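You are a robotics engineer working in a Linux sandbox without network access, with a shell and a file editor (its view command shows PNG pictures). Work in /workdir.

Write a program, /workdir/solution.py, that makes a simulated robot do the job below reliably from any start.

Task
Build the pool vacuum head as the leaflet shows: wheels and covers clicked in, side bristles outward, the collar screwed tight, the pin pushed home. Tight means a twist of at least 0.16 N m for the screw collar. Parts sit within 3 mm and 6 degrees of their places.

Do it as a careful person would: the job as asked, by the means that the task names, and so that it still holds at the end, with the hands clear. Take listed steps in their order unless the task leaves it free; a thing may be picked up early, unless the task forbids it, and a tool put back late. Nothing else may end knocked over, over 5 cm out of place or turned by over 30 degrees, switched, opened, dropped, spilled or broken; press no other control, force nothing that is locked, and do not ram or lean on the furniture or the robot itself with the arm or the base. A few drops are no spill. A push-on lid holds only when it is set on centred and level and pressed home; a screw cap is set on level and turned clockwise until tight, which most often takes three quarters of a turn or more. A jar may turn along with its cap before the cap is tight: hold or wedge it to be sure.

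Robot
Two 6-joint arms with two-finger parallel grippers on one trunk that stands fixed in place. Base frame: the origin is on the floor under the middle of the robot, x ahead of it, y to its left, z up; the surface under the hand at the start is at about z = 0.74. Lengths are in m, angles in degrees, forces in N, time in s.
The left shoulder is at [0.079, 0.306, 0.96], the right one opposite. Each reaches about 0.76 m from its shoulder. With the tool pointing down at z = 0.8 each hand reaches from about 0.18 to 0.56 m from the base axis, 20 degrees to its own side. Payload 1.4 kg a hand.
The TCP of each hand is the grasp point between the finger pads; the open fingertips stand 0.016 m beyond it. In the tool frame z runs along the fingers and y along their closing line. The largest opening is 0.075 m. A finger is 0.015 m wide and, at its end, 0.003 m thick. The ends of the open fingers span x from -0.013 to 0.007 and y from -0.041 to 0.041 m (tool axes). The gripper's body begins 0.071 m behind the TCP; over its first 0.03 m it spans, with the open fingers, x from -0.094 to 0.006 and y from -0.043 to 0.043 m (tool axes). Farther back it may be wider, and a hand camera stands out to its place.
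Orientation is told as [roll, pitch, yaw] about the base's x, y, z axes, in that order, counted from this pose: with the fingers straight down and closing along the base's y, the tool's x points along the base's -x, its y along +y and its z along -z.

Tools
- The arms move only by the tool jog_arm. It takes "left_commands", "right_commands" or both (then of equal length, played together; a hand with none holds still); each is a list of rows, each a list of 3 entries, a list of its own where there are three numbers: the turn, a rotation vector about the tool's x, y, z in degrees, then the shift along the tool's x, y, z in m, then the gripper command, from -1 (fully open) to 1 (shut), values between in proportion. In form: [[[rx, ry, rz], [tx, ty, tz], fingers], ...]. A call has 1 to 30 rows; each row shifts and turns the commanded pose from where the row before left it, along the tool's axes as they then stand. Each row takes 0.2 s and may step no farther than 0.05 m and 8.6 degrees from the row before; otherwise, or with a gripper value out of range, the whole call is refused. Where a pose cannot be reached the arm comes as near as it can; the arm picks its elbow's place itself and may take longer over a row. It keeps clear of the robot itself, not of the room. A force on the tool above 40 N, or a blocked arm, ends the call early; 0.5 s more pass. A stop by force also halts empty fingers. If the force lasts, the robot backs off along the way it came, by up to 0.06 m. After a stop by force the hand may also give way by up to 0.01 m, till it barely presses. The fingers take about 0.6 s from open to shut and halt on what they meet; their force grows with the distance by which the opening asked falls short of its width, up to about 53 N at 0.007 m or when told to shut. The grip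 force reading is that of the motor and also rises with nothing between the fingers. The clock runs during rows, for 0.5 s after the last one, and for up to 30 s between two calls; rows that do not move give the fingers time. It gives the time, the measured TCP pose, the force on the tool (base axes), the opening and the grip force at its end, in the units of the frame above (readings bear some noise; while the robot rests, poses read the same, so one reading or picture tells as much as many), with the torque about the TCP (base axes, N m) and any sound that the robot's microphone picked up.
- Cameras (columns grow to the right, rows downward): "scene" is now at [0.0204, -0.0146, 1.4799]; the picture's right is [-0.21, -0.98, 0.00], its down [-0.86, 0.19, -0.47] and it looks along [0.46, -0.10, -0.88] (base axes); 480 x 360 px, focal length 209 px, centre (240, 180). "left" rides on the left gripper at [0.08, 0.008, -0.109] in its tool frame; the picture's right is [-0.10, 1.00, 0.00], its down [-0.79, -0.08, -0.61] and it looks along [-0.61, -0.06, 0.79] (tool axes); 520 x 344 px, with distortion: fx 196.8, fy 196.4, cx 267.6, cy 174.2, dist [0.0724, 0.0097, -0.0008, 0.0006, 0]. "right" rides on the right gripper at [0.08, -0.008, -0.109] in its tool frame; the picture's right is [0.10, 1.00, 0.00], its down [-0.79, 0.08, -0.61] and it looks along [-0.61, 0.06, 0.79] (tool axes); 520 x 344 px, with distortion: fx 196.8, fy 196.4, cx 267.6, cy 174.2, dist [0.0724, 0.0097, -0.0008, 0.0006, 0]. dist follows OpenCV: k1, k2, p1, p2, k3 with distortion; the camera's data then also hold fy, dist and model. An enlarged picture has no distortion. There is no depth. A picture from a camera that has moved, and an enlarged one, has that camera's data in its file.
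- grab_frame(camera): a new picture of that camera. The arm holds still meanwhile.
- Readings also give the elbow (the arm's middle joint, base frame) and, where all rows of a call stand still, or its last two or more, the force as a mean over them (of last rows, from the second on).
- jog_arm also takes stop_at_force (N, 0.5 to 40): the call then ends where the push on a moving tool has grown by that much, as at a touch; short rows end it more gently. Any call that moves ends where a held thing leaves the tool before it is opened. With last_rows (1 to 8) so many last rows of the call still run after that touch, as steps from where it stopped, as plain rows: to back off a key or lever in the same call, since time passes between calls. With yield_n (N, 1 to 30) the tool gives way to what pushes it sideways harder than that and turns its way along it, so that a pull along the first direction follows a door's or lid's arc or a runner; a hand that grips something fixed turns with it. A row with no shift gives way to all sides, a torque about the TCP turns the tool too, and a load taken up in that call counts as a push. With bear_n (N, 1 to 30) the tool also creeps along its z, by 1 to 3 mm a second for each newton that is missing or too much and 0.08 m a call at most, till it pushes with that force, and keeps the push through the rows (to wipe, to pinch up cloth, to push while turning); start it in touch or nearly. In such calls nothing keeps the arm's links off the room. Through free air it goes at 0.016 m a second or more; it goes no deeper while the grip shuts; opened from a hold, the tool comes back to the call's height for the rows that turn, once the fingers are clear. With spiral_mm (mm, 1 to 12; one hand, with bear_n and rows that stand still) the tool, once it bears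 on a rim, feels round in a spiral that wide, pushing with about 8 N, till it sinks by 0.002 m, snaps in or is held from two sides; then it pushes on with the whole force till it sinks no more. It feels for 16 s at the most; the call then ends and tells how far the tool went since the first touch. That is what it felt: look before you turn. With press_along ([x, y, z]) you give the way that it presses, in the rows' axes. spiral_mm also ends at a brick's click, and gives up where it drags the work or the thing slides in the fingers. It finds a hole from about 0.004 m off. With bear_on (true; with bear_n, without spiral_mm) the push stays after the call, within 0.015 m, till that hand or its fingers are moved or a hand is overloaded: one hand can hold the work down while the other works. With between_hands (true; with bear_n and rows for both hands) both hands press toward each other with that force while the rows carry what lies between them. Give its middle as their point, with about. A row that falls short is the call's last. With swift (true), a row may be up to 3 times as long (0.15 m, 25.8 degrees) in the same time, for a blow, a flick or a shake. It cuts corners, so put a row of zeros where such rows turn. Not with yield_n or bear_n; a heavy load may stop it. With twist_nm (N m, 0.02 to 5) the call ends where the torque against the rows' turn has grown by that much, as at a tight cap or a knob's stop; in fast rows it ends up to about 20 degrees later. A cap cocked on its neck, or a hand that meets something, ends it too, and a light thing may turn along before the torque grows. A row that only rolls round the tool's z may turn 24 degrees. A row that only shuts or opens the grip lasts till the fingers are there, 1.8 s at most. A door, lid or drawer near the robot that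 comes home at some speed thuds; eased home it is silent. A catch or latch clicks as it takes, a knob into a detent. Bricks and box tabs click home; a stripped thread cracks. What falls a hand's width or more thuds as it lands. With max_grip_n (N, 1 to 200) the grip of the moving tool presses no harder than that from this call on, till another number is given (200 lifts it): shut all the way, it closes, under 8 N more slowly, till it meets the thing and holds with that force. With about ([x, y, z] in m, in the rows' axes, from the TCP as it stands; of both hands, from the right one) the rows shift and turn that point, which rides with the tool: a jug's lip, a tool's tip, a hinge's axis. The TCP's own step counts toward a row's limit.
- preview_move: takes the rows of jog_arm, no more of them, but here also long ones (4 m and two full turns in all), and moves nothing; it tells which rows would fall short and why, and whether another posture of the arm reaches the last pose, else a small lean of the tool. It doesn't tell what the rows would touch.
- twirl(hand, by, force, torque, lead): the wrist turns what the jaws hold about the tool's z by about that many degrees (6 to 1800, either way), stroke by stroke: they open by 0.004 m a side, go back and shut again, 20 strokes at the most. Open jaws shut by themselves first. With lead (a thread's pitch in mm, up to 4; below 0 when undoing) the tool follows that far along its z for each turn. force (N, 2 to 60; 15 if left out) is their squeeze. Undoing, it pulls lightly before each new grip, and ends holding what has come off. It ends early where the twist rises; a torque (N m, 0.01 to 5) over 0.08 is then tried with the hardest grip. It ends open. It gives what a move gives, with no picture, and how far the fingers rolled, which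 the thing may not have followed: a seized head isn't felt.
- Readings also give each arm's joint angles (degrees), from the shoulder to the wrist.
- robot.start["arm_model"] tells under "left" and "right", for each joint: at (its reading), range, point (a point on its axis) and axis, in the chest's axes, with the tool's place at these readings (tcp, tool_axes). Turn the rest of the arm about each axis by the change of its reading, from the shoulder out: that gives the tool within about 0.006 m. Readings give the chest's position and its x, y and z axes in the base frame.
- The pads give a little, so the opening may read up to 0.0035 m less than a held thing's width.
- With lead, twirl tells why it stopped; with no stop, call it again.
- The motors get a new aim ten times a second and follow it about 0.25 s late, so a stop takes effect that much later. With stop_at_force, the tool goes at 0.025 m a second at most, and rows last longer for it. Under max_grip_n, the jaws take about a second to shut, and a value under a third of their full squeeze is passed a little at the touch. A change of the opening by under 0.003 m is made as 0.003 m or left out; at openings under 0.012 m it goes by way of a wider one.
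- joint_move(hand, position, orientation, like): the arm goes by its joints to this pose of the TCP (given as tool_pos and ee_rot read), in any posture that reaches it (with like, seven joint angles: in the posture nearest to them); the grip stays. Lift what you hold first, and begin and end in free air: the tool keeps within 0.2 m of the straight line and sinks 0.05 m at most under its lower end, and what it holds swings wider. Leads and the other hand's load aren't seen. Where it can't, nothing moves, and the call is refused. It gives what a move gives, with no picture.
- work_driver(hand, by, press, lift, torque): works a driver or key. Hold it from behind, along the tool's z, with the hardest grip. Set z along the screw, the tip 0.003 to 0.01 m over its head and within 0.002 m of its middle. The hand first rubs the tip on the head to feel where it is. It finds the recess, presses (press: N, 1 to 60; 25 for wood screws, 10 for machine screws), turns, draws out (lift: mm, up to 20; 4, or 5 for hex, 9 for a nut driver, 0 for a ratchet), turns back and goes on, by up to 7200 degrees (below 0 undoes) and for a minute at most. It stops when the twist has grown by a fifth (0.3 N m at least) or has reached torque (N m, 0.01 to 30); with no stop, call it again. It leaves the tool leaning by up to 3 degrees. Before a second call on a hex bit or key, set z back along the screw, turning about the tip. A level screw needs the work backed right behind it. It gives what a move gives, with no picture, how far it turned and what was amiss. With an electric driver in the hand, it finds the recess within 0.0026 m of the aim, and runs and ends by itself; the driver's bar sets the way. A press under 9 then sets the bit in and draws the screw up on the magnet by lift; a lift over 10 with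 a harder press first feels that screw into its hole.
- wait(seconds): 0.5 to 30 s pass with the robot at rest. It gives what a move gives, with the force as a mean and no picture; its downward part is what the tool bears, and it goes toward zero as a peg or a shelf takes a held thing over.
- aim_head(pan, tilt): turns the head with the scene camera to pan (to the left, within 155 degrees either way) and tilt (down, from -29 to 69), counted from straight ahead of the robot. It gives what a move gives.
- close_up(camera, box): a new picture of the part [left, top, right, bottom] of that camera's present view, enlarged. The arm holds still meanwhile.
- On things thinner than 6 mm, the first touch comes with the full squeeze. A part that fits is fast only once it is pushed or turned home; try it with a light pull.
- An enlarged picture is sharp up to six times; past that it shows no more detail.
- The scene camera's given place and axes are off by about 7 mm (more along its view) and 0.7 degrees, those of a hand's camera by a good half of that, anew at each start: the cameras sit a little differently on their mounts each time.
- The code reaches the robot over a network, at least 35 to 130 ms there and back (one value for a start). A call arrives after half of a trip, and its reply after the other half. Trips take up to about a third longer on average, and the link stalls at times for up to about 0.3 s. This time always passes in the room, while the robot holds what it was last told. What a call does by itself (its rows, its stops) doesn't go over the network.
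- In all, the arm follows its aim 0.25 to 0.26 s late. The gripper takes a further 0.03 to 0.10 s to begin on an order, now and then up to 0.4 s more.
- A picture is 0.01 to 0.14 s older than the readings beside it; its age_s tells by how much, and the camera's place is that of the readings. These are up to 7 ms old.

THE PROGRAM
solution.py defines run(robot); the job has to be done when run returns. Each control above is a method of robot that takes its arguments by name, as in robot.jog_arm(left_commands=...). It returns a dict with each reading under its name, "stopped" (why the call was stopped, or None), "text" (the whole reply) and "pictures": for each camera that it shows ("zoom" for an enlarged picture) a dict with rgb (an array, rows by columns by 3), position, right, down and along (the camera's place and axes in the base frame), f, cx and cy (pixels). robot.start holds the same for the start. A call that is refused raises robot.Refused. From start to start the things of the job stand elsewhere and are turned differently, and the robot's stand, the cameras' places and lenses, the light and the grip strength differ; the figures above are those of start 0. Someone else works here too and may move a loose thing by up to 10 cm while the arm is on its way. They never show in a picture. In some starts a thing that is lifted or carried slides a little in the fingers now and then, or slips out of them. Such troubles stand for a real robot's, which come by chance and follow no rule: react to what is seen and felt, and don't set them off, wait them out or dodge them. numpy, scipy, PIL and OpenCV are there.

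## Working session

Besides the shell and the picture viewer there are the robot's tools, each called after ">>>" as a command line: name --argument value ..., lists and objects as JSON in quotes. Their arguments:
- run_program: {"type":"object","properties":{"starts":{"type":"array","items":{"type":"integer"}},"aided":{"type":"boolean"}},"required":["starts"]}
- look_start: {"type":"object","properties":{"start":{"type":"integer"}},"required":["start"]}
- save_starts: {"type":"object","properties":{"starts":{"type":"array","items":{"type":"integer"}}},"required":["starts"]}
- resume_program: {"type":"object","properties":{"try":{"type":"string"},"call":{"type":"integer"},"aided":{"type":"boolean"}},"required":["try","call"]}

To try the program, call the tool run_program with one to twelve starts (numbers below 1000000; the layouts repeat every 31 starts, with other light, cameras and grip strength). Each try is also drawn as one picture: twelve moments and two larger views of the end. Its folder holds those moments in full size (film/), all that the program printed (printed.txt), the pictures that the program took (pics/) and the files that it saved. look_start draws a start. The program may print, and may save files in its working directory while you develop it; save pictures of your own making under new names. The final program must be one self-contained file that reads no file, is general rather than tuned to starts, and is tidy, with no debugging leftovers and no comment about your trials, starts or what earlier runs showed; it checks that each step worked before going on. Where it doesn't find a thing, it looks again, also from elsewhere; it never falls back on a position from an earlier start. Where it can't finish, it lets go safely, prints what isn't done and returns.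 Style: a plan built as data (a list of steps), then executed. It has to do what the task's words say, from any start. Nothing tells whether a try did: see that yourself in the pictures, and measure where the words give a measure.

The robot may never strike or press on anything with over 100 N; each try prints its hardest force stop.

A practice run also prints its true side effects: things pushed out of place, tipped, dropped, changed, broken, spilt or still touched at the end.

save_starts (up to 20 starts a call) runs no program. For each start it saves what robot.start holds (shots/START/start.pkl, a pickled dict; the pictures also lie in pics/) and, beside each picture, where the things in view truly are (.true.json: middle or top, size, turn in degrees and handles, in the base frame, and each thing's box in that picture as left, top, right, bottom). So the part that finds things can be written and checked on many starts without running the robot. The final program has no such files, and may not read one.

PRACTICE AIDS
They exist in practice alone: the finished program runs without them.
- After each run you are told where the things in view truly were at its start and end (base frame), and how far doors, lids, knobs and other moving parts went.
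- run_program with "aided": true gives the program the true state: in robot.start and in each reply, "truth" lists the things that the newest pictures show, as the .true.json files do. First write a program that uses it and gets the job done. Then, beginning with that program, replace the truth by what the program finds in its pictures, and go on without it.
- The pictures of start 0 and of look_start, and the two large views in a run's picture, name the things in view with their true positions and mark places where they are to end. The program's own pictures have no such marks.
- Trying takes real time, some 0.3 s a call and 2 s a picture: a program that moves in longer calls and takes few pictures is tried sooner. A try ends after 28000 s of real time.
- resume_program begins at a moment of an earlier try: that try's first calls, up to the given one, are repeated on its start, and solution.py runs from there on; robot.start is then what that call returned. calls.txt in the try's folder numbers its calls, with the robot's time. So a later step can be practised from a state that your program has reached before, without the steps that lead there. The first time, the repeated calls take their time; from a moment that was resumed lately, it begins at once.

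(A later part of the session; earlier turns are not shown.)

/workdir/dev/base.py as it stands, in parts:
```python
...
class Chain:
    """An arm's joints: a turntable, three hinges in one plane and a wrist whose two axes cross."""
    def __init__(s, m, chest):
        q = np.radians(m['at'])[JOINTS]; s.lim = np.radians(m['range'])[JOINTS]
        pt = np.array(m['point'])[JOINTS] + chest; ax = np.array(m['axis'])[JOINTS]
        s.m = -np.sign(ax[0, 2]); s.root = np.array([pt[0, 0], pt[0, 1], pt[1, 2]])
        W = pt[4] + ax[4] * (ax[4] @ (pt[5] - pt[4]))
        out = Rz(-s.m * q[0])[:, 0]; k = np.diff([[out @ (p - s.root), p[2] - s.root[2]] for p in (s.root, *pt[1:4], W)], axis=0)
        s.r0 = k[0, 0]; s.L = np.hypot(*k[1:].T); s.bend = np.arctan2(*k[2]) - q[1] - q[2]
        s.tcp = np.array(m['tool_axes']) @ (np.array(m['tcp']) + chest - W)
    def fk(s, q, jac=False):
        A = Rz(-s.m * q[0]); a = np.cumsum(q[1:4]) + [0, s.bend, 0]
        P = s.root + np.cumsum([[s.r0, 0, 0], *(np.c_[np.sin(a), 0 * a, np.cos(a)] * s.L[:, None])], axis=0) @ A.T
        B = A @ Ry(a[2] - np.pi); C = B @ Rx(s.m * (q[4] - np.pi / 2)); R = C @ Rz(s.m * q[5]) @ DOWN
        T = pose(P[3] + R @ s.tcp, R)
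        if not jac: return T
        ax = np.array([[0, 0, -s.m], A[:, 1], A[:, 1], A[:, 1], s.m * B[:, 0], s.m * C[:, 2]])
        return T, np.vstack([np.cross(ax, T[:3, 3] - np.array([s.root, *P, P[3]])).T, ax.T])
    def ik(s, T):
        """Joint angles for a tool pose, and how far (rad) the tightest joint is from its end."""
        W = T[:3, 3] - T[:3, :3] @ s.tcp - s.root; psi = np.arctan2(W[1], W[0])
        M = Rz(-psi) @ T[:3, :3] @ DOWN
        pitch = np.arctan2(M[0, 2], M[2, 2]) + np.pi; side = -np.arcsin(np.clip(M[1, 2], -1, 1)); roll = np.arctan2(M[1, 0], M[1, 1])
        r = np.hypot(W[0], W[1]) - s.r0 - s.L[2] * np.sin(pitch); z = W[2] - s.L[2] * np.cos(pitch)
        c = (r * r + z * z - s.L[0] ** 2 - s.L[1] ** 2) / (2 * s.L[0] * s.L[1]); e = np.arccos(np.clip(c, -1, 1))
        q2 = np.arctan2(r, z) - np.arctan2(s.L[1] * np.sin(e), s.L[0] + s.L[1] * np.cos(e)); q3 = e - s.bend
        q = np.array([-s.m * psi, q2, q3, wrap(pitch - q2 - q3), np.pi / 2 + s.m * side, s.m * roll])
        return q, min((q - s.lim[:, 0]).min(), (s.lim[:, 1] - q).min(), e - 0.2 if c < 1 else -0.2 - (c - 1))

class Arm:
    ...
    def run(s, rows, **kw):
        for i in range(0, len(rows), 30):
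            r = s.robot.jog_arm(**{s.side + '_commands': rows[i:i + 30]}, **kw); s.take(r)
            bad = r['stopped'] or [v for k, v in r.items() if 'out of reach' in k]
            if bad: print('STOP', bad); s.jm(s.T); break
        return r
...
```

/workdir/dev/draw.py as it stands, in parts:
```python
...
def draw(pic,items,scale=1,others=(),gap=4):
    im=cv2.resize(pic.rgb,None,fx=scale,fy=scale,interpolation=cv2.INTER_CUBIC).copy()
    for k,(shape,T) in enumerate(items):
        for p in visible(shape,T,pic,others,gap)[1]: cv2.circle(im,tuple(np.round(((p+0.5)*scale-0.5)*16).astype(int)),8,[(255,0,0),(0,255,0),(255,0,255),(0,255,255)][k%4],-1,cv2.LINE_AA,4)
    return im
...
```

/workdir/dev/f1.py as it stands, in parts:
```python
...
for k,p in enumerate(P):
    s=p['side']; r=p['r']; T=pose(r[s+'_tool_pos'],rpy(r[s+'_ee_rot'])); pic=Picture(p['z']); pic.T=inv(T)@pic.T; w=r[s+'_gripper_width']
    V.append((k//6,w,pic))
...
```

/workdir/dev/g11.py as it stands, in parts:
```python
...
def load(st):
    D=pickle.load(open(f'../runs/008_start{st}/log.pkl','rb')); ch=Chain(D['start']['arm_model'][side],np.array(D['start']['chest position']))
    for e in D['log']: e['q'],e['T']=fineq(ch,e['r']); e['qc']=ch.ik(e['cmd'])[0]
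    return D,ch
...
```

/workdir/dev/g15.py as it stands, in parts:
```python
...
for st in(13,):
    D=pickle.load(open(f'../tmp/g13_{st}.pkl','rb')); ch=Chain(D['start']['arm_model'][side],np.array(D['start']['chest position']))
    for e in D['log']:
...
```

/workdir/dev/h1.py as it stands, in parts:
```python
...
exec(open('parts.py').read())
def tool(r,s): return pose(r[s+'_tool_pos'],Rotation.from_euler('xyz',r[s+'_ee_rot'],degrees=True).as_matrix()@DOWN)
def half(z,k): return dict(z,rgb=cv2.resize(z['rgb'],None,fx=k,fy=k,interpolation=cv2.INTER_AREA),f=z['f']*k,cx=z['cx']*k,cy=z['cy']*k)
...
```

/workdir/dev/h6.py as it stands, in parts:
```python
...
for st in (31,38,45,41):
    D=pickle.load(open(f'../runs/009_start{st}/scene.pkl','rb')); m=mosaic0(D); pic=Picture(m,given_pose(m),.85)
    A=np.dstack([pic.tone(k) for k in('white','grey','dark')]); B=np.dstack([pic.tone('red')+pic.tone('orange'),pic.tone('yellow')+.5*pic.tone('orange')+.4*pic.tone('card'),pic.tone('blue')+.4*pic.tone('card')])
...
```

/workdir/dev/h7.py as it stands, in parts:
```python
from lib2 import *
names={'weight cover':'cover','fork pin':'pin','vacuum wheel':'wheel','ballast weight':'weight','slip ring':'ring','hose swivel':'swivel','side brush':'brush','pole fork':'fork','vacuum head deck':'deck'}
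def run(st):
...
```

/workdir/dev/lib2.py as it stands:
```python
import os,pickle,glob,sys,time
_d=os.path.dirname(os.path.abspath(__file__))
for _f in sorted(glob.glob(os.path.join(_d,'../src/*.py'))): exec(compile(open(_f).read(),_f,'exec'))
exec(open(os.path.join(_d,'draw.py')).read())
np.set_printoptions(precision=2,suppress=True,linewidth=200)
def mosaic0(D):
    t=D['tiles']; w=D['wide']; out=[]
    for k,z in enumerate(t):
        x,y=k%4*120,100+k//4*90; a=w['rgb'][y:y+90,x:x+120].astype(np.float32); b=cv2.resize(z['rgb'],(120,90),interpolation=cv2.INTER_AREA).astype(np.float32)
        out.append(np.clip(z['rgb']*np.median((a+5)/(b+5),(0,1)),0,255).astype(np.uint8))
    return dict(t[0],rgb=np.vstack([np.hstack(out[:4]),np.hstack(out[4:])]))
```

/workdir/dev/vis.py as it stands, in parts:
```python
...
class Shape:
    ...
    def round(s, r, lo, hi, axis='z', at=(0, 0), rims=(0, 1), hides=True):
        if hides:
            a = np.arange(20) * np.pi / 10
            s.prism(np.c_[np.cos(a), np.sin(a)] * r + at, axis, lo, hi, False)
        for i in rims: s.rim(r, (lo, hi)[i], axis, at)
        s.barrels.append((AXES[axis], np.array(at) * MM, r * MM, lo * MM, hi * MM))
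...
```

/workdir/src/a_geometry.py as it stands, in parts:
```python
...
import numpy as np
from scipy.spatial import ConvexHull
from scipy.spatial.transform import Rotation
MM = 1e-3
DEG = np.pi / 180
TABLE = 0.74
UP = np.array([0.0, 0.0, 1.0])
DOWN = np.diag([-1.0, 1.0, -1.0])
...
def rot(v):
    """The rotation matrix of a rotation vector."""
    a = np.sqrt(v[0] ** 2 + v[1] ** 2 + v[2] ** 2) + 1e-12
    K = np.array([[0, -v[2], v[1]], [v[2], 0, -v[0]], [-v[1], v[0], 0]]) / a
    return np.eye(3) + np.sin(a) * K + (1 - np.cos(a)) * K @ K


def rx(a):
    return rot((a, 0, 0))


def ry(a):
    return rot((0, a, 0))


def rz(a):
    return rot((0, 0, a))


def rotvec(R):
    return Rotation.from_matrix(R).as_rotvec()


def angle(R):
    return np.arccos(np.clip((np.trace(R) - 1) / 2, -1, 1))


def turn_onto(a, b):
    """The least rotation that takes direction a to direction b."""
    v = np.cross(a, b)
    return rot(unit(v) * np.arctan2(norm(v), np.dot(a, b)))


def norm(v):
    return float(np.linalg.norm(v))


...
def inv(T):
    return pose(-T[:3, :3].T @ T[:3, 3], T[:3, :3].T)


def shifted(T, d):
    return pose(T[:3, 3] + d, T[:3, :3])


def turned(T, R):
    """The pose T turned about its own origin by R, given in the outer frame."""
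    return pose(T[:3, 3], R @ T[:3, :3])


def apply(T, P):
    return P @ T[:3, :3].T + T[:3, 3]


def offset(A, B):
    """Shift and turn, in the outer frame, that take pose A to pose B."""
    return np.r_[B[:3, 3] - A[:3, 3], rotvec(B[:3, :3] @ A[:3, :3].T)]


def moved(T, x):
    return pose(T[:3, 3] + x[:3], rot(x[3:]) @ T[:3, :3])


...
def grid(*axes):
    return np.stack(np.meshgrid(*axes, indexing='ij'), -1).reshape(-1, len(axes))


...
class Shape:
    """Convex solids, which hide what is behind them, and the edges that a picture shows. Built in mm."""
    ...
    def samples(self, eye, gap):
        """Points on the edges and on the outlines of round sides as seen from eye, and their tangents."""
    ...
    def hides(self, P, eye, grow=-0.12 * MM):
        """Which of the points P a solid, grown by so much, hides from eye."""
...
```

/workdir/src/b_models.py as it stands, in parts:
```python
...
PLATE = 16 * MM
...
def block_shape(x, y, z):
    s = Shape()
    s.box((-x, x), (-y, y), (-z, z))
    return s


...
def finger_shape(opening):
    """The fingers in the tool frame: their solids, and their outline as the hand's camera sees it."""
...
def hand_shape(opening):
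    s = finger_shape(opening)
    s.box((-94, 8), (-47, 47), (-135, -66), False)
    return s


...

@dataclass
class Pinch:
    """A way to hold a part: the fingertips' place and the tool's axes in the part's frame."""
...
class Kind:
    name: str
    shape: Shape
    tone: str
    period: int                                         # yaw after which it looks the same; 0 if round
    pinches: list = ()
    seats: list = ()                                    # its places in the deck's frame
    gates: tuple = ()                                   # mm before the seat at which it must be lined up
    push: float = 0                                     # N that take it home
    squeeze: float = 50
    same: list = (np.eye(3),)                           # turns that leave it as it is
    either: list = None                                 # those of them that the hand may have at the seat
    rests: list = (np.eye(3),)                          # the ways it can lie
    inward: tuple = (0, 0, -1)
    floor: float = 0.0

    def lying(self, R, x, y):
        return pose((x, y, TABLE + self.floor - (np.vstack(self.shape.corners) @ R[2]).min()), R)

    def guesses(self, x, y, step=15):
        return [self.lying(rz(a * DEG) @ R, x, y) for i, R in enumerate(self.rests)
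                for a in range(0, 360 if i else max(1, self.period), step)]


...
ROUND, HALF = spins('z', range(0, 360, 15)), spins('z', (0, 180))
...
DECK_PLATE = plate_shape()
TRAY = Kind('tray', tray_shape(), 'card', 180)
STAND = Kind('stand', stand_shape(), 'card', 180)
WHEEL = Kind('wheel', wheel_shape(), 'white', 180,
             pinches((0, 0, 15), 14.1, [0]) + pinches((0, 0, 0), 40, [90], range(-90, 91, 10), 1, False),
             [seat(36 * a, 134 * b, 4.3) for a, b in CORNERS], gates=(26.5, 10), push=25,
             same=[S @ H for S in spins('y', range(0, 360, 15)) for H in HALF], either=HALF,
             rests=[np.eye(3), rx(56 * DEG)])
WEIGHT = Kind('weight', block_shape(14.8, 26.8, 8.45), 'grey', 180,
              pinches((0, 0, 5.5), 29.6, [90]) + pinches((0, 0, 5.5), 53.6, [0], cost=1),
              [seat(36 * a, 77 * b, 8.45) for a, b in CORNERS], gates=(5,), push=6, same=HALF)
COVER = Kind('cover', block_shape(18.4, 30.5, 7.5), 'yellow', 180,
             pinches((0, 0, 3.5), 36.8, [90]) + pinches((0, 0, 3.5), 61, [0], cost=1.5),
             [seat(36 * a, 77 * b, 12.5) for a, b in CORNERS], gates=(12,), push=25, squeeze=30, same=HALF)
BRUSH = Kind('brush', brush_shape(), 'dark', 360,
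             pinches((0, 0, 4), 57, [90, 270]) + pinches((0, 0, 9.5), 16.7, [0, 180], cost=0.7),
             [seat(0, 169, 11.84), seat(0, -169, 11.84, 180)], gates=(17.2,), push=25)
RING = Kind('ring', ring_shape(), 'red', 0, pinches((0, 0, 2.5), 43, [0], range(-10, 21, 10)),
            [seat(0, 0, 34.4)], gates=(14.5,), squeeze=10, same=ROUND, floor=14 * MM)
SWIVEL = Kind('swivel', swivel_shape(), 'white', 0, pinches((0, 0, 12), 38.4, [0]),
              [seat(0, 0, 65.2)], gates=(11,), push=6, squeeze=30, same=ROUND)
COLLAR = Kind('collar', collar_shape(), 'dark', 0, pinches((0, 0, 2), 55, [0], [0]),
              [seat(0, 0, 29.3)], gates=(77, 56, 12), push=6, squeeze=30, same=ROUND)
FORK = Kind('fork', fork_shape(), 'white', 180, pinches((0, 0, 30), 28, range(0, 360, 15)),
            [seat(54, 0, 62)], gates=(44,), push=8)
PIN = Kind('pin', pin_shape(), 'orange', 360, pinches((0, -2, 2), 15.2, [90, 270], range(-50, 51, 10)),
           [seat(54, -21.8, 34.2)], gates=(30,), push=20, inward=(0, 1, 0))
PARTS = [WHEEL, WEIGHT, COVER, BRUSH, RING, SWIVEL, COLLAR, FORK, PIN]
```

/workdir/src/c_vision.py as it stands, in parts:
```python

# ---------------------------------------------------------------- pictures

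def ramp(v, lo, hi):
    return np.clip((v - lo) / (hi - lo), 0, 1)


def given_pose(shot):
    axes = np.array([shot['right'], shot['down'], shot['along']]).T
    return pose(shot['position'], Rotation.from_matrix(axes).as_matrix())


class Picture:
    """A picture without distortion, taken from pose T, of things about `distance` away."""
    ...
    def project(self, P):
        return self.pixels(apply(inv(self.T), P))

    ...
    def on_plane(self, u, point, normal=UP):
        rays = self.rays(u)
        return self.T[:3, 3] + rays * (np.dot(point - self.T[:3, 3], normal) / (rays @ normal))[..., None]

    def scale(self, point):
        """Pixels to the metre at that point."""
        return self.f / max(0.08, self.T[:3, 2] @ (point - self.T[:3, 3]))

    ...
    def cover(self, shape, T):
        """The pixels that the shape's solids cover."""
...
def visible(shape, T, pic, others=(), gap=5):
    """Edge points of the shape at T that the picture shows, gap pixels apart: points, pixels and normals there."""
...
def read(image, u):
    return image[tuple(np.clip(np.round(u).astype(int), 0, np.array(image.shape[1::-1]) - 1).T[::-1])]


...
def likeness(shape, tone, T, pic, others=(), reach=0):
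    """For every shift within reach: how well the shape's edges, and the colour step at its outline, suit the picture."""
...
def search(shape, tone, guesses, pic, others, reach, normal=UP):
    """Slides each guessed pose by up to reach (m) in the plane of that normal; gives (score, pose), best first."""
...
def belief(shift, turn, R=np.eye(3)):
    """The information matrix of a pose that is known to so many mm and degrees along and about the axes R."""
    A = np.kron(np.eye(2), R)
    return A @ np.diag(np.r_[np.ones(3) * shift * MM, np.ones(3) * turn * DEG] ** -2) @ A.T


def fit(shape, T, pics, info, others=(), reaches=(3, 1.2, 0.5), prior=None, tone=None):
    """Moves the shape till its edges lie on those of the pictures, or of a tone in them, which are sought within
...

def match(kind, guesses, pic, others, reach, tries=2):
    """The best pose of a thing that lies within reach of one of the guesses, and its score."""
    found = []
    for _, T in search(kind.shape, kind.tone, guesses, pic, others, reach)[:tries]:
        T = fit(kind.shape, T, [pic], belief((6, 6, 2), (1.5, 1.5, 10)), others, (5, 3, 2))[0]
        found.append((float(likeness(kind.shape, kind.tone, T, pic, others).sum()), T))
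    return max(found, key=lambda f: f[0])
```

```bash
cd /workdir && cat > src/d_arm.py <<'EOF'


# ---------------------------------------------------------------- the arms

JOINTS = [0, 1, 3, 4, 5, 6]
STIFFNESS = np.array([80.0, 80, 80, 10, 10, 10])
MIDDLE = np.array([30, 35, 80, 60, 90, 0]) * DEG
PARKED = np.array([-105, 0, 105, 70, 90, 0]) * DEG
WIDEST = 75 * MM


class Trouble(Exception):
    """Something did not go as it should; the step may be tried again."""


class Halted(Trouble):
    """The robot ended a move early."""


class Chain:
    """An arm's joints: a turntable, three hinges in one plane and a wrist whose two axes cross."""

    def __init__(self, model, chest):
        q = np.radians(model['at'])[JOINTS]
        points, axes = np.array(model['point'])[JOINTS] + chest, np.array(model['axis'])[JOINTS]
        self.limits = np.radians(model['range'])[JOINTS].T
        self.mirror = -np.sign(axes[0, 2])
        self.root = np.array([*points[0, :2], points[1, 2]])
        wrist = points[4] + axes[4] * (axes[4] @ (points[5] - points[4]))
        links = np.diff([self.root, *points[1:4], wrist], axis=0) @ rz(-self.mirror * q[0])[:, ::2]
        self.stub, self.lengths = links[0, 0], np.hypot(*links[1:].T)
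        self.bend = np.arctan2(*links[2]) - q[1] - q[2]
        self.tcp = np.array(model['tool_axes']) @ (np.array(model['tcp']) + chest - wrist)

    def spans(self, q, longer=0):
        """The three links as vectors in the arm's plane."""
        a = np.cumsum(q[1:4]) + [0, self.bend, 0]
        return np.array([np.sin(a), 0 * a, np.cos(a)]).T * (self.lengths + longer)[:, None]

    def levers(self, q):
        """How far out from each hinge the hand's weight hangs."""
        out = self.spans(q)[:, 0] * [1, 1, 1.7]
        return np.r_[0, np.cumsum(out[::-1])[::-1], 0, 0]

    def frames(self, q, longer=0):
        A = rz(-self.mirror * q[0])
        points = self.root + np.cumsum([[self.stub, 0, 0], *self.spans(q, longer)], axis=0) @ A.T
        B = A @ ry(q[1:4].sum() - np.pi)
        return points, A, B, B @ rx(self.mirror * (q[4] - np.pi / 2))

    def fk(self, q, longer=0):
        points, _, _, C = self.frames(q, longer)
        R = C @ rz(self.mirror * q[5]) @ DOWN
        return pose(points[3] + R @ self.tcp, R)

    def jacobian(self, q, at=np.zeros(3)):
        """How the joints shift a point of the tool's frame, and turn the tool."""
        points, A, B, C = self.frames(q)
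        axes = np.array([-self.mirror * UP, A[:, 1], A[:, 1], A[:, 1], self.mirror * B[:, 0], self.mirror * C[:, 2]])
        return np.hstack([np.cross(axes, apply(self.fk(q), at) - [self.root, *points, points[3]]), axes]).T

    def ik(self, T):
        """Joint angles for one pose or many; the elbow's is negative where the pose is out of reach."""
        x, y, z = np.moveaxis(T[..., :3, 3] - T[..., :3, :3] @ self.tcp - self.root, -1, 0)
        heading, M = np.arctan2(y, x), np.moveaxis(T[..., :3, :3] @ DOWN, (-1, -2), (1, 0))
        out, across = np.cos(heading) * M[0] + np.sin(heading) * M[1], np.cos(heading) * M[1] - np.sin(heading) * M[0]
        pitch = np.arctan2(out[2], M[2, 2]) + np.pi
        a, b, c = self.lengths
        r, z = np.hypot(x, y) - self.stub - c * np.sin(pitch), z - c * np.cos(pitch)
        cos = (r * r + z * z - a * a - b * b) / (2 * a * b)
        elbow = np.arccos(np.clip(cos, -1, 1))
        shoulder = np.arctan2(r, z) - np.arctan2(b * np.sin(elbow), a + b * np.cos(elbow))
        return np.stack([-self.mirror * heading, shoulder, elbow - np.maximum(cos - 1, 0) - self.bend,
                         pitch - shoulder - elbow + self.bend,
                         np.pi / 2 - self.mirror * np.arcsin(np.clip(across[2], -1, 1)),
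                         self.mirror * np.arctan2(across[0], across[1])], -1)

    def bounds(self):
        low, high = self.limits[0] + 2 * DEG, self.limits[1] - 2 * DEG
        low[2], low[4], high[4] = max(low[2], 15 * DEG - self.bend), max(low[4], 25 * DEG), min(high[4], 155 * DEG)
        return low, high

    def leeway(self, q):
        """How far the tightest joint is from its end."""
        low, high = self.bounds()
        return np.minimum(q - low, high - q).min(-1)


class Calibration:
    """Where the tool truly is for given joint readings, learnt from views of the deck."""
    SPREAD = np.repeat([3 * DEG, 0.02, 0.08 * DEG, 0.04, 4 * MM, 10 * MM, 1.5 * DEG, 4 * MM, 1.5 * DEG],
                       [6, 6, 6, 6, 3, 3, 3, 3, 3])
    BACKLASH = np.array([-0.18, -0.05, -0.03, -0.08, -0.1, -0.06]) * DEG

    def __init__(self, chain):
        self.chain, self.views = chain, []
        self.use(np.zeros(len(self.SPREAD)))

    def use(self, values):
        self.values, e = values, values * self.SPREAD
        self.zero, self.scale, self.play, self.sag = e[:24].reshape(4, 6)
        self.longer = e[24:27]
        self.base = pose(self.chain.root + e[27:30], rot(e[30:33])) @ pose(-self.chain.root)
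        self.tool = pose(e[33:36], rot(e[36:39]))

    def pose(self, q, strain=0):
        q = q + self.zero + self.scale * (q - MIDDLE) + (self.play + self.BACKLASH) * strain \
            + self.sag * self.chain.levers(q)
        return self.base @ self.chain.fk(q, self.longer) @ self.tool

    def rough_joints(self, T):
        q = self.chain.ik(inv(self.base) @ T @ inv(self.tool))
        return q - self.zero - self.scale * (q - MIDDLE) - self.sag * self.chain.levers(MIDDLE)

    def joints(self, T, strain=0):
        """The readings at which the tool is at T, or as near as the arm gets."""
        wanted = self.rough_joints(T)
        q = np.clip(wanted, *self.chain.bounds())
        for _ in range(4):
            q = np.clip(q + wanted - self.rough_joints(self.pose(q, strain)), *self.chain.bounds())
        return q

    def learn(self, q, strain, T):
        def misfit(values):
            self.use(values)
            misses = [offset(self.pose(q, strain), T) for q, strain, T in self.views]
            return np.r_[(misses / np.repeat([0.6 * MM, 0.17 * DEG], 3)).ravel(), values]
        self.views.append((q, strain, T))
        self.use(least_squares(misfit, self.values, loss='soft_l1', f_scale=2.5, max_nfev=12, ftol=1e-3).x)


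class Friction:
    """How far each joint's command must lead for it to come to rest at a place, learnt from every move."""

    def __init__(self):
        self.terms = np.array([[0] * 6, [0.45, 1.9, 0.9, 1.3, 1.1, 1.0], [0] * 6, [0, 3, 1.5, 0, 0, 0]]).T * DEG
        self.spread = np.tile(np.diag(np.array([0.6, 0.4, 1.5, 1.5]) * DEG) ** 2, (6, 1, 1))

    @staticmethod
    def features(way, levers):
        out = levers - [0, 0.4, 0.25, 0, 0, 0]
        return np.array([np.ones(6), way, out, way * out]).T

    def lead(self, way, levers):
        return (self.terms * self.features(way, levers)).sum(1)

    def learn(self, way, levers, lead):
        self.spread += np.diag(np.array([0.03, 0.02, 0.02, 0.02]) * DEG) ** 2
        for j, x in enumerate(self.features(way, levers)):
            if way[j]:
                gain = self.spread[j] @ x / (x @ self.spread[j] @ x + (0.1 * DEG) ** 2)
                self.terms[j] += gain * np.clip(lead[j] - self.terms[j] @ x, -1.5 * DEG, 1.5 * DEG)
                self.spread[j] -= np.outer(gain, x @ self.spread[j])


class Arm:
    def __init__(self, robot, side):
        self.robot, self.side = robot, side
        self.chain = Chain(robot.start['arm_model'][side], np.array(robot.start['chest position']))
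        self.calibration, self.friction = Calibration(self.chain), Friction()
        self.lens = robot.start['pictures'][side]
        self.sounds, self.fingers, self.load = [], -1.0, 0.0
        self.take(robot.start)
        self.aim = self.q
        self.mount = inv(self.chain.fk(self.q)) @ given_pose(self.lens)

    def take(self, reply):
        position, turn, self.opening = (reply[f'{self.side}_{key}'] for key in ('tool_pos', 'ee_rot', 'gripper_width'))
        self.q = self.chain.ik(pose(position, Rotation.from_euler('xyz', turn, degrees=True).as_matrix() @ DOWN))
        self.reply = reply
        self.sounds += [str(value) for key, value in reply.items() if 'sound' in key and value]
        dev_reply(self, reply)  # DEV

    @property
    def strain(self):
        """Which way each motor pulls, from -1 to 1."""
        return np.clip((self.aim - self.q) / (np.array([0.3, 1, 0.8, 0.8, 0.8, 0.8]) * DEG), -1, 1)

    @property
    def T(self):
        return self.calibration.pose(self.q, self.strain)

    def picture(self, around=None, zoom=2.2):
        """The camera's whole view, or the part around a point, enlarged."""
        camera, size = self.T @ self.mount, np.array(self.lens['rgb'].shape[1::-1])
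        box, distance = [2, 0, size[0] - 2, size[1]], (camera[2, 3] - TABLE) / max(0.6, -camera[2, 2])
        if around is not None:
            point = apply(inv(camera), around)
            u = point[:2] / max(0.05, point[2])
            u = u * (1 + self.lens['dist'][0] * (u @ u)) * self.lens['f'] + [self.lens['cx'], self.lens['cy']]
            corner = np.clip(u - size / zoom / 2, 0, size - size / zoom)
            box = np.r_[corner, corner + size / zoom]
        shot = self.robot.close_up(camera=self.side, box=[int(v) for v in box])['pictures']['zoom']
        return Picture(shot, camera, distance)

    def send(self, aims, **options):
        """Commands these joint angles, one a row."""
        rows, A = [], self.chain.fk(self.aim)
        for self.aim in np.clip(aims, self.chain.limits[0] + 0.005, self.chain.limits[1] - 0.005):
            B = self.chain.fk(self.aim)
            turn, shift = rotvec(A[:3, :3].T @ B[:3, :3]), (B - A)[:3, 3] @ A[:3, :3]
            n = int(max(norm(turn) / (8.4 * DEG), norm(shift) / 0.049)) + 1
            rows += [[list(turn / n / DEG), list(shift @ rot(turn * i / n) / n), self.fingers] for i in range(n)]
            A = B
        for i in range(0, len(rows), 30):
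            self.take(self.robot.jog_arm(**{f'{self.side}_commands': rows[i:i + 30]}, **options))
            reason = self.reply['stopped'] or next((key for key in self.reply if 'out of reach' in key), None)
            if reason:
                self.aim = self.q
                raise Halted(reason)

    def lead(self, way, q):
        sag = self.chain.jacobian(q)[2] * self.load / STIFFNESS
        return self.friction.lead(way, self.chain.levers(q)) + sag

    def follow(self, path, pace=4 * DEG, moving=None, learn=True):
        """Goes through these joint angles and comes to rest at the last; joints that hardly move are left alone."""
        path = np.vstack([self.q, path])
        along = np.r_[0, np.cumsum(abs(np.diff(path, axis=0)).max(1) + 1e-9)]
        left = np.cumsum(np.r_[0, np.minimum(pace, np.array([0.5, 1.2, 2.3]) * DEG), [pace] * int(along[-1] / pace)])
        stops = np.r_[0, along[-1] - left[left < along[-1]][::-1]]
        Q = np.array([np.interp(stops, along, joint) for joint in path.T]).T
        way, ways = np.zeros(6), []
        for i in range(len(Q) - 1):
            ahead = Q[min(i + 3, len(Q) - 1)] - Q[i]
            way = np.where(abs(ahead) > 0.15 * DEG, np.sign(ahead), np.where(way, way, np.sign(Q[-1] - Q[i])))
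            ways.append(way)
        moving = np.ptp(Q, axis=0) > 0.3 * DEG if moving is None else moving
        aims = [Q[0] + self.lead(0.8 * ways[0], Q[0])] + [q + self.lead(way, q) for q, way in zip(Q[1:], ways)]
        self.send(np.where(moving, aims + aims[-1:], self.aim))
        way = way * (moving & (way * (self.q - Q[max(0, len(Q) - 5)]) > 0.7 * DEG) & learn)
        dev_move(self, path, way)  # DEV
        self.friction.learn(way, self.chain.levers(self.q), self.aim - self.q - self.lead(way, self.q)
                            + self.friction.lead(way, self.chain.levers(self.q)))

    def line(self, T, pace=3 * DEG, learn=True):
        """Moves the tool straight to T."""
        start = self.T
        step = offset(start, T)
        n = int(max(norm(step[:3]) / 0.015, norm(step[3:]) / (5 * DEG))) + 1
        way = np.sign(self.calibration.joints(T, self.strain) - self.q)
        still = abs(self.calibration.joints(T, self.strain) - self.q) < 0.3 * DEG
        strain = np.where(still, self.strain, way)
        path = [self.calibration.joints(moved(start, step * i / n), strain) for i in range(1, n + 1)]
        self.follow(np.where(still, self.q, path), pace, ~still, learn)

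    def corrections(self, T, at, joints, axis=UP):
        """The turns of these joints that bring a point of the tool, and its turn about the axis, to those of T."""
        now, J = self.T, self.chain.jacobian(self.q, at)
        J = np.vstack([J[:3], axis @ J[3:] * 0.04])
        miss = np.r_[apply(T, at) - apply(now, at), axis @ offset(now, T)[3:] * 0.04]
        turns = np.zeros(6)
        turns[joints] = np.linalg.lstsq(J[:len(joints), joints], miss[:len(joints)], rcond=1e-3)[0]
        return turns, abs(turns) * np.linalg.norm(J[:len(joints)], axis=0)

    def nudge(self, turns, moving):
        """Turns joints by small angles. They jump when they start from rest, so each takes a run-up."""
        goal, way = self.q + turns, np.sign(turns)
        way[1] = 1
        short = moving & (way * turns < 0.9 * DEG)
        if short.any():
            self.follow(self.q + short * (turns - way * 1.3 * DEG), moving=short)
        self.follow(np.where(moving, goal, self.q), moving=moving)

    def press(self, force, at, beyond=np.zeros(3), rows=6):
        """Pushes with that force (base axes) at a point of the tool, having gone on by `beyond`."""
        J = self.chain.jacobian(self.q, at)
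        goal = self.q + np.linalg.solve(J, np.r_[beyond, 0, 0, 0])
        torque = J[:3].T @ force
        way = np.clip(torque / STIFFNESS / (2 * DEG), -1, 1) * [1, 1, 1, 0, 0, 0]
        self.send([*np.linspace(self.aim, goal + torque / STIFFNESS + self.lead(way, goal), rows + 1)[1:]])

    def relax(self, rows=3):
        self.send(np.linspace(self.aim, self.q + self.lead(np.zeros(6), self.q), rows + 1)[1:])

    def open(self, width):
        self.fingers = float(np.clip(1 - 2 * width / WIDEST, -1, 1))
        self.send([self.aim] * 3)

    def shut(self, squeeze):
        self.fingers = 1.0
        self.send([self.aim] * 5, max_grip_n=squeeze)

    def resume(self):
        """Gives the robot the commanded pose anew, as rows only tell it changes."""
        T = self.chain.fk(self.aim)
        turn = Rotation.from_matrix(T[:3, :3] @ DOWN).as_euler('xyz', degrees=True)
        self.take(self.robot.joint_move(hand=self.side, position=list(T[:3, 3]), orientation=list(turn),
                                        like=list(np.insert(self.aim / DEG, 2, 0))))
EOF
sed -i 's/^from scipy.spatial import ConvexHull/from scipy.optimize import least_squares\nfrom scipy.spatial import ConvexHull/' src/a_geometry.py
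cat > dev/hooks.py <<'EOF'
def dev_reply(arm, reply): pass
def dev_move(arm, path, way): pass
EOF
sed -i "s#^exec(open(os.path.join(_d,'draw.py')).read())#exec(open(os.path.join(_d,'draw.py')).read())\ndef dev_reply(*a): pass\ndev_move=dev_fit=note=dev_reply#" dev/lib2.py
cd dev; cat > h8.py <<'EOF'
from lib2 import *
S=pickle.load(open('../shots/3/start.pkl','rb'))
class Rb: start=S
for side in('left','right'):
    a=Arm(Rb,side); print(a.q/DEG,S[side+'_joint angles'],a.chain.limits/DEG,a.chain.bend/DEG); print(a.mount, {k:v for k,v in a.lens.items() if k!='rgb'}.keys())
    rng=np.random.default_rng(0); Q=MIDDLE+rng.uniform(-.5,.5,(50,6)); T=np.array([a.chain.fk(q) for q in Q]); print(abs(a.chain.ik(T)-Q).max())
    a.calibration.use(rng.normal(size=39)); print(np.abs([offset(a.calibration.pose(a.calibration.joints(t)),t) for t in [a.calibration.pose(q) for q in Q]]).max(0)*1e3)
    q=Q[0]; J=a.chain.jacobian(q); print(abs(np.array([offset(a.chain.fk(q),a.chain.fk(q+1e-5*e))/1e-5 for e in np.eye(6)]).T-J).max())
t=time.time(); [a.calibration.joints(t_) for t_ in T]; print((time.time()-t)/50)
# fingers
P=[p for p in pickle.load(open('../tmp/p7.pkl','rb')) if p['tag']=='finger']
for h in range(4):
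    ps=P[h*6:h*6+6]; s=ps[0]['side']; out=[]
    for p in ps:
        r=p['r']; T=pose(r[s+'_tool_pos'],Rotation.from_euler('xyz',r[s+'_ee_rot'],degrees=True).as_matrix()@DOWN); w=r[s+'_gripper_width']
        if w<.004: continue
        pic=Picture(p['z'],inv(T)@given_pose(p['z']),.2); F=finger_shape(w); pic.maps['dark']=ramp(pic.image.max(2),150,110)
        R=[fit(F,T0,[pic],belief(4,.4),(),(3,2,1,.5),prior=pose()) for _,T0 in search(F,'dark',[pose(pic.T[:3,2]*d) for d in(-.005,0,.005)],pic,(),.012,pic.T[:3,2])]
        T1,q,_=max(R,key=lambda r:r[1]); out.append('%d %s %.2f'%(w*1e3,np.round(apply(T1,FINGERTIPS)*1e3-FINGERTIPS*1e3,1),q))
    print(out)
EOF
python h8.py
```

```text
[17.   14.74 91.46 73.39 90.75 16.5 ] [17.0, 14.7, 0.0, 91.5, 73.4, 90.8, 16.5] [[-148.  -88.    2.  -88.    2. -118.]
 [ 173.  118.  175.   88.  178.  118.]] -13.756420544871968
[[-0.1  -0.79 -0.61  0.08]
 [ 1.   -0.08 -0.06  0.01]
 [-0.   -0.61  0.79 -0.11]
 [ 0.    0.    0.    1.  ]] dict_keys(['position', 'right', 'down', 'along', 'f', 'cx', 'cy', 'fy', 'dist', 'model', 'age_s'])
1.088129586435116e-12
[ 5.47  7.7   5.01 33.88 24.28  0.44]
2.2942206465703663e-06
[-27.3    6.93  94.97  79.71  90.35 -26.29] [-27.3, 6.9, 0.0, 95.0, 79.7, 90.3, -26.3] [[-148.  -88.    2.  -88.    2. -118.]
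 [ 173.  118.  175.   88.  178.  118.]] -13.765594782890918
[[ 0.1  -0.79 -0.61  0.08]
 [ 1.    0.08  0.06 -0.01]
 [ 0.   -0.61  0.79 -0.11]
 [ 0.    0.    0.    1.  ]] dict_keys(['position', 'right', 'down', 'along', 'f', 'cx', 'cy', 'fy', 'dist', 'model', 'age_s'])
1.0867973188055657e-12
[ 5.63  7.59  5.03 33.4  24.94  0.29]
2.2940069662746865e-06
0.001403069496154785
['75 [ 2.  -1.  -0.3] 0.78', '56 [ 1.7 -1.2 -0.3] 0.78', '38 [ 1.7 -1.1 -0.2] 0.81', '23 [ 1.9 -1.1 -0.5] 0.86', '11 [ 1.9 -1.3 -0.7] 0.88']
['75 [-2.3  0.2 -4.1] 0.92', '56 [-2.5  0.3 -4.1] 0.93', '38 [-2.3  0.3 -4.1] 0.92', '23 [-2.3  0.3 -4.3] 0.91', '11 [-2.   0.4 -4.6] 0.91']
['75 [ 3.4  2.  -2.1] 0.85', '56 [ 2.7  1.9 -2. ] 0.85', '38 [ 2.5  1.9 -1.8] 0.82', '23 [ 2.5  1.9 -1.9] 0.80', '11 [ 3.3  1.8 -2.9] 0.83']
['75 [-7.4 -3.6  3.7] 0.91', '56 [-7.5 -3.5  4. ] 0.91', '38 [-7.5 -3.5  3.9] 0.91', '23 [-7.3 -3.5  3.7] 0.91', '11 [-6.3 -3.3  2.1] 0.91']
```

```bash
cd /workdir && python - <<'EOF'
s=open('src/c_vision.py').read()
a=s.index("def match(")
s=s[:a]+'''def match(kind, guesses, pic, others, reach, tries=2):
    """The best poses of a thing that lies within reach of one of the guesses: (score, pose), best first."""
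    found = []
    for _, T in search(kind.shape, kind.tone, guesses, pic, others, reach)[:tries]:
        T = fit(kind.shape, T, [pic], belief((6, 6, 2), (1, 1, 10)), others, (5, 3, 2))[0]
        found.append((float(likeness(kind.shape, kind.tone, T, pic, others).sum()), T))
    return sorted(found, key=lambda f: -f[0])


def share_seen(shape, T, pic, others):
    """The share of the shape's edges that neither other things nor the picture's border cut off."""
    eye = apply(inv(T), pic.T[:3, 3])
    points = shape.samples(eye, 4 / pic.scale(T[:3, 3]))[0]
    return len(visible(shape, T, pic, others, 4)[0]) / max(1, (~shape.hides(points, eye)).sum())


def mosaic(robot):
    """The scene camera's view of the table, enlarged piece by piece and matched in brightness."""
    robot.aim_head(pan=0, tilt=60)
    whole = robot.grab_frame(camera='scene')['pictures']['scene']['rgb'].astype(np.float32)
    height, width = whole.shape[0] // 4, whole.shape[1] // 4
    shots, tiles = [], []
    for top, left in grid(np.arange(2) * height + whole.shape[0] * 5 // 18, np.arange(4) * width).tolist():
        shots.append(robot.close_up(camera='scene', box=[left, top, left + width, top + height])['pictures']['zoom'])
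        small = cv2.resize(shots[-1]['rgb'], (width, height), interpolation=cv2.INTER_AREA)
        gain = np.median((whole[top:top + height, left:left + width] + 5) / (small + 5.0), (0, 1))
        tiles.append(np.clip(shots[-1]['rgb'] * gain, 0, 255).astype(np.uint8))
    shot = dict(shots[0], rgb=np.vstack([np.hstack(tiles[:4]), np.hstack(tiles[4:])]))
    return Picture(shot, given_pose(shot), (shot['position'][2] - TABLE) * 1.15)
'''
open('src/c_vision.py','w').write(s)
s=open('src/b_models.py').read()
s=s.replace("@dataclass\nclass Kind:","@dataclass(eq=False)\nclass Kind:")
s=s.replace("    period: int                                         # yaw after which it looks the same; 0 if round\n","    period: int                                         # yaw after which it looks the same; 0 if round\n    plain: float                                        # the score at which a picture plainly shows it\n")
for n,v in dict(DECK=.8,TRAY=.9,STAND=.7,WHEEL=.6,WEIGHT=.55,COVER=1.0,BRUSH=.8,RING=.9,SWIVEL=.52,COLLAR=.85,FORK=.52,PIN=.9).items():
    import re
    s=re.sub(r"(%s = Kind\('\w+', [^']*'\w+', \d+)"%n,r"\1, %s"%v,s)
open('src/b_models.py','w').write(s)
EOF
cat > src/e_bench.py <<'EOF'


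# ---------------------------------------------------------------- what is where

def surroundings_shape():
    """The room that the leaflet takes up behind the deck."""
    s = Shape()
    for i in range(6):
        s.box((255 + 15 * i, 420), (-225, 225), (0, 50 + 50 * i), False)
    return s


LEAFLET = surroundings_shape()
PEDESTAL = block_shape(145, 430, 155), pose((0, 0, TABLE))


def level(T):
    return turned(T, turn_onto(T[:3, 2], UP))


def apart(A, B):
    return norm((A - B)[:2, 3])


@dataclass(eq=False)
class Thing:
    kind: Kind
    T: np.ndarray


class Bench:
    """The deck, the parts fitted to it (in its frame) and the loose things on the table."""

    def __init__(self, robot):
        self.robot, self.deck, self.middle = robot, None, None
        self.fitted, self.loose, self.mistaken = [], [], []

    def assembly(self):
        return [(DECK.shape, self.deck)] + [(part.kind.shape, self.deck @ part.T) for part in self.fitted]

    def solids(self, without=None, near=None):
        things = [(t.kind.shape, t.T) for t in self.loose if t is not without]
        return [(s, T) for s, T in self.assembly() + things
                if near is None or apart(T, near) < (0.3 if s in (DECK.shape, TRAY.shape) else 0.15)]

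    def obstacles(self, without=None):
        return self.solids(without) + [(LEAFLET, pose(self.middle)), PEDESTAL]

    def on_table(self, P, inset=0.0):
        x, y = np.moveaxis(P[..., :2] - self.middle[:2], -1, 0)
        return ((x > inset - 0.195) & (x < 0.42 - inset) & (abs(y) < 0.645 - inset)
                & ((x < 0.265 - inset) | (abs(y) > 0.235 + inset)))

    def missing(self, kind):
        return max(1, len(kind.seats)) - sum(t.kind is kind for t in self.loose + self.fitted)

    def overview(self):
        """Finds the deck and the loose things with the scene camera."""
        pic = mosaic(self.robot)
        P = pic.ground(TABLE + PLATE)
        ahead = ((abs(P[..., 0] - 0.42) < 0.32) & (abs(P[..., 1]) < 0.5)).astype(np.float32)
        guesses = [DECK.lying(rz(a * DEG), *pic.on_plane(u, UP * (TABLE + PLATE))[:2])
                   for u in blobs(pic, DECK, ahead, 1) for a in range(-40, 41, 2)]
        if not guesses:
            raise Trouble('the deck is not in sight')
        others = []
        T = search(DECK_PLATE, 'blue', guesses, pic, others, 0.14)[0][1]
        T = fit(DECK_PLATE, T, [pic], belief((10, 10, 8), (0.2, 0.2, 5)), others, (10, 6, 3), tone='blue')[0]
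        T, quality, _ = fit(DECK.shape, T, [pic], belief((10, 10, 8), (0.2, 0.2, 5)), others, (3, 2))
        if quality < 0.2:
            raise Trouble('the deck is not in sight')
        flat = shifted(level(T), UP * (TABLE + PLATE - T[2, 3]))
        pic.T = flat @ inv(T) @ pic.T
        if self.deck is None or apart(flat, self.deck) > 0.02 or angle(flat[:3, :3].T @ self.deck[:3, :3]) > 3 * DEG:
            self.deck = flat
        if self.middle is None:
            self.middle = np.array([*flat[:2, 3], TABLE])
        self.survey(pic, [], 2.0, self.mistaken)

    def survey(self, pic, hand, radius, mistaken=(), around=None):
        """Finds anew all the loose things that the picture shows within that radius."""
        P = pic.ground(TABLE + 0.015)
        around = pose(self.middle) if around is None else around
        free = self.on_table(P) & (np.linalg.norm(P[..., :2] - around[:2, 3], axis=2) < radius)
        self.loose = [t for t in self.loose if apart(t.T, around) > radius - 0.02 or t.kind in (TRAY, STAND) and hand
                      or share_seen(t.kind.shape, t.T, pic, hand + self.solids(t, t.T)) < 0.7]
        for shape, T in hand + self.assembly():
            free &= cv2.dilate(pic.cover(shape, T), np.ones((5, 5))) == 0
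        for kinds in ([FORK], [SWIVEL], [COLLAR], [TRAY], [RING, COVER, PIN], [STAND], [BRUSH, WEIGHT, WHEEL]):
            kinds = [kind for kind in kinds if self.missing(kind) > 0]
            unclaimed = free.copy()
            for thing in self.loose:
                if thing.kind not in (TRAY, STAND) or STAND in kinds:
                    unclaimed &= cv2.dilate(pic.cover(thing.kind.shape, thing.T), np.ones((5, 5))) == 0
            found = [f for kind in kinds for f in self.candidates(kind, pic, hand, unclaimed.astype(np.float32))]
            for score, kind, T in sorted(found, key=lambda f: -f[0] + f[1].plain / 2):
                if (self.missing(kind) > 0 and score > kind.plain and not self.taken(kind, T, pic)
                        and not any(k is kind and apart(T, M) < 0.025 for k, M in mistaken)):
                    self.loose.append(Thing(kind, T))
                    dev_fit('survey', kind.name, score, T)  # DEV

    def candidates(self, kind, pic, hand, free):
        heights = {FORK: (0.02, 0.06, 0.11), SWIVEL: (0.01, 0.055)}.get(kind, [kind.lying(np.eye(3), 0, 0)[2, 3] - TABLE])
        for u in blobs(pic, kind, free, 14 if kind.tone in ('white', 'grey', 'dark') else 3 + self.missing(kind)):
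            places = [pic.on_plane(u, UP * (TABLE + h)) for h in heights]
            guesses = [T for p in places for T in kind.guesses(*p[:2], {TRAY: 5, FORK: 30}.get(kind, 15))]
            others = hand + [(t.kind.shape, t.T) for t in self.loose
                             if t.kind in (FORK, SWIVEL) and apart(t.T, guesses[0]) < 0.2]
            score, T = match(kind, guesses, pic, others, 0.13 if kind is TRAY else 0.025)[0]
            if share_seen(kind.shape, T, pic, others) > 0.35:
                yield score, kind, T

    def taken(self, kind, T, pic):
        """Whether another thing already accounts for that place or for that part of the picture."""
        mask = pic.cover(kind.shape, T)
        return any(apart(T, t.T) < 0.024 or (mask & pic.cover(t.kind.shape, t.T)).sum() > 0.6 * mask.sum()
                   for t in self.loose if (t.kind.tone == 'card') == (kind.tone == 'card'))

    def inspect(self, arm, thing, rough):
        """Measures a loose thing with the hand's camera; False if it is not there."""
        kind, hand = thing.kind, [(hand_shape(arm.opening), arm.T)]
        others, poses = hand + self.solids(thing, thing.T), [thing.T]
        if rough:
            wide = arm.picture()
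            poses = [T for _, T in match(kind, kind.guesses(*thing.T[:2, 3], 12), wide, hand, 0.03, 5)]
        close = arm.picture(poses[0][:3, 3], 1.7 if kind is FORK else 2.5)
        found = []
        for T in poses:
            info = belief((5, 5, 3), (4, 4, 8) if kind is WHEEL else (1, 1, 8))
            T, quality, _ = fit(kind.shape, T, [close], info, others, (4, 2, 1, 0.6), prior=kind.settled(T))
            found.append((likeness(kind.shape, kind.tone, T, close, others).sum() / 2 + quality, quality, T))
        score, quality, T = max(found, key=lambda f: f[0])
        dev_fit('inspect', kind.name, (score, quality), T, close, kind.shape, others)  # DEV
        if quality < 0.25 or score < 0.5:
            return False
        thing.T = kind.like(T, thing.T)
        if rough:
            self.check_neighbours(wide, hand, thing)
        return True

    def check_neighbours(self, pic, hand, thing):
        for other in self.loose:
            if other is not thing and apart(other.T, thing.T) < 0.16:
                others = hand + self.solids(other, other.T)
                if share_seen(other.kind.shape, other.T, pic, others) > 0.7:
                    score, T = match(other.kind, [other.T], pic, hand, 0.025)[0]
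                    if score > other.kind.plain:
                        other.T = T

    def sight_deck(self, pics, hand, reach):
        """The deck's pose, within reach of where it was, in a whole and an enlarged picture; and how well it fits."""
        wide, others, found = pics[0], hand + self.assembly()[1:], []
        rough = reach > 0.01
        for roll in (0, -3, 3, -6, 6, -10, 10) if rough else (0,):
            T = wide.T @ pose(R=rz(roll * DEG)) @ inv(wide.T) @ self.deck
            if rough:
                T = search(DECK_PLATE, 'blue', [T], wide, others, reach)[0][1]
                T = fit(DECK_PLATE, T, [wide], belief(15, 4), others, (14, 9, 5, 3), tone='blue')[0]
            else:
                T = search(DECK.shape, 'blue', [T], wide, others, reach)[0][1]
            found.append(fit(DECK.shape, T, [wide], belief(4, 1), others, (3, 2)))
            if found[-1][1] > 0.45:
                break
        T = max(found, key=lambda f: f[1])[0]
        T, quality, _ = fit(DECK.shape, T, pics, belief(3, 1), others, (2, 1.2, 0.7))
        dev_fit('deck', 'deck', quality, T, pics[-1], DECK.shape, others)  # DEV
        return T, quality
EOF
python - <<'EOF'
s=open('/workdir/src/c_vision.py').read()
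s=s.replace('''    def scale(self, point):''','''    def ground(self, z):
        """For every pixel, the point at that height which it shows; far away where it looks over it."""
        rays = self.rays(np.dstack(np.meshgrid(*(np.arange(n, dtype=float) for n in self.size))))
        return self.T[:3, 3] + rays * ((z - self.T[2, 3]) / np.minimum(rays[..., 2:], -0.01))

    def scale(self, point):''')
open('/workdir/src/c_vision.py','w').write(s)
s=open('/workdir/src/b_models.py').read()
s=s.replace('''    def guesses(self''','''    def settled(self, T):
        """The pose T, tilted to the nearest of the ways to lie."""
        up = T[2, :3]
        rests = [S @ R[2] for R in self.rests for S in self.same]
        return turned(T, turn_onto(T[:3, :3] @ max(rests, key=lambda rest: rest @ up), UP))

    def like(self, T, other):
        """Of the poses that look the same as T, the one turned most like the other."""
        twins = HALF if self.period == 180 and len(self.same) == 1 else self.same
        return pose(T[:3, 3], min((T[:3, :3] @ S for S in twins), key=lambda R: angle(R.T @ other[:3, :3])))

    def guesses(self''')
open('/workdir/src/b_models.py','w').write(s)
EOF
cd dev; cat > h9.py <<'EOF'
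from lib2 import *
names={'weight cover':'cover','fork pin':'pin','vacuum wheel':'wheel','ballast weight':'weight','slip ring':'ring','hose swivel':'swivel','side brush':'brush','pole fork':'fork','vacuum head deck':'deck'}
for st in sys.argv[1:]:
    D=pickle.load(open(f'../runs/009_start{st}/scene.pkl','rb')); m=mosaic0(D); pic=Picture(m,given_pose(m),.85); t0=time.time()
    mosaic=lambda r: pic
    B=Bench(None); B.overview(); bad=[]; E=[]
    d0=[np.array(t['centre'][:2])-B.deck[:2,3] for t in D['truth'] if 'deck' in t['name']][0]
    for t in D['truth']:
        n=names[t['name']]
        if n=='deck': continue
        d=min([norm(x.T[:2,3]+d0-t['centre'][:2]) for x in B.loose if x.kind.name==n]+[9]); E.append(d)
        if d>.03: bad.append(n)
    print(st,'missing',[k.name for k in PARTS+[TRAY,STAND] if B.missing(k)],'wrong',bad,'err %.0f %.0f'%(np.median(E)*1e3,max(e for e in E if e<.03)*1e3),'%.0fs'%(time.time()-t0))
    im=draw(pic,[(t.kind.shape,t.T) for t in B.loose],1,gap=3)
    for t in B.loose: cv2.putText(im,t.kind.name,tuple(pic.project(t.T[:3,3]).astype(int)+[-20,45]),0,.7,(0,0,0),2)
    cv2.imwrite(f'../tmp/s{st}.png',im[100:620,260:1760,::-1])
EOF
(OMP_NUM_THREADS=1 python h9.py 31 33 34 35 37 38 > ../tmp/o1.txt 2>&1 &  OMP_NUM_THREADS=1 python h9.py 40 41 43 45 47 49 > ../tmp/o2.txt 2>&1; wait); cat ../tmp/o1.txt ../tmp/o2.txt
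```

```text
Traceback (most recent call last):
  File "/workdir/dev/h9.py", line 6, in <module>
    B=Bench(None); B.overview(); bad=[]; E=[]
                   ~~~~~~~~~~^^
  File "/workdir/dev/../src/e_bench.py", line 59, in overview
    pic = mosaic(self.robot)
  File "/workdir/dev/../src/c_vision.py", line 253, in mosaic
    robot.aim_head(pan=0, tilt=60)
    ^^^^^^^^^^^^^^
AttributeError: 'NoneType' object has no attribute 'aim_head'
Traceback (most recent call last):
  File "/workdir/dev/h9.py", line 6, in <module>
    B=Bench(None); B.overview(); bad=[]; E=[]
                   ~~~~~~~~~~^^
  File "/workdir/dev/../src/e_bench.py", line 59, in overview
    pic = mosaic(self.robot)
  File "/workdir/dev/../src/c_vision.py", line 253, in mosaic
    robot.aim_head(pan=0, tilt=60)
    ^^^^^^^^^^^^^^
AttributeError: 'NoneType' object has no attribute 'aim_head'
```

```bash
cd /workdir/dev; sed -i 's/^    mosaic=lambda r: pic/    sys.modules["lib2"].mosaic=lambda r: pic/' h9.py
(OMP_NUM_THREADS=1 python h9.py 31 33 34 35 37 38 > ../tmp/o1.txt 2>&1 &  OMP_NUM_THREADS=1 python h9.py 40 41 43 45 47 49 > ../tmp/o2.txt 2>&1; wait); cat ../tmp/o1.txt ../tmp/o2.txt
```

```text
31 missing ['pin'] wrong [] err 5 6 10s
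33 missing [] wrong ['weight', 'weight'] err 4 17 8s
34 missing ['wheel'] wrong ['weight', 'weight', 'brush', 'wheel', 'weight', 'weight', 'brush', 'wheel'] err 3 16 9s
35 missing ['fork'] wrong ['fork', 'fork'] err 5 12 11s
37 missing ['weight'] wrong ['weight', 'weight'] err 5 14 11s
38 missing [] wrong ['swivel', 'wheel', 'swivel', 'wheel'] err 7 15 12s
40 missing [] wrong [] err 6 12 12s
41 missing [] wrong ['weight', 'weight', 'weight', 'weight'] err 3 19 9s
43 missing [] wrong ['weight', 'weight'] err 3 13 9s
45 missing [] wrong ['weight', 'weight', 'brush', 'weight', 'weight', 'brush'] err 2 14 9s
47 missing [] wrong ['weight', 'weight'] err 3 14 10s
49 missing [] wrong ['weight', 'weight', 'weight', 'weight'] err 3 15 10s
```

```bash
cd /workdir/tmp; python - <<'EOF'
import cv2,numpy as np
ims=[cv2.resize(cv2.imread(f's{s}.png'),None,fx=.62,fy=.62,interpolation=cv2.INTER_AREA) for s in (34,35,38,41,45,49)]
cv2.imwrite('a.png',np.vstack([np.hstack(ims[i:i+2]) for i in (0,2,4)]))
EOF
```

```text
(no output)
```

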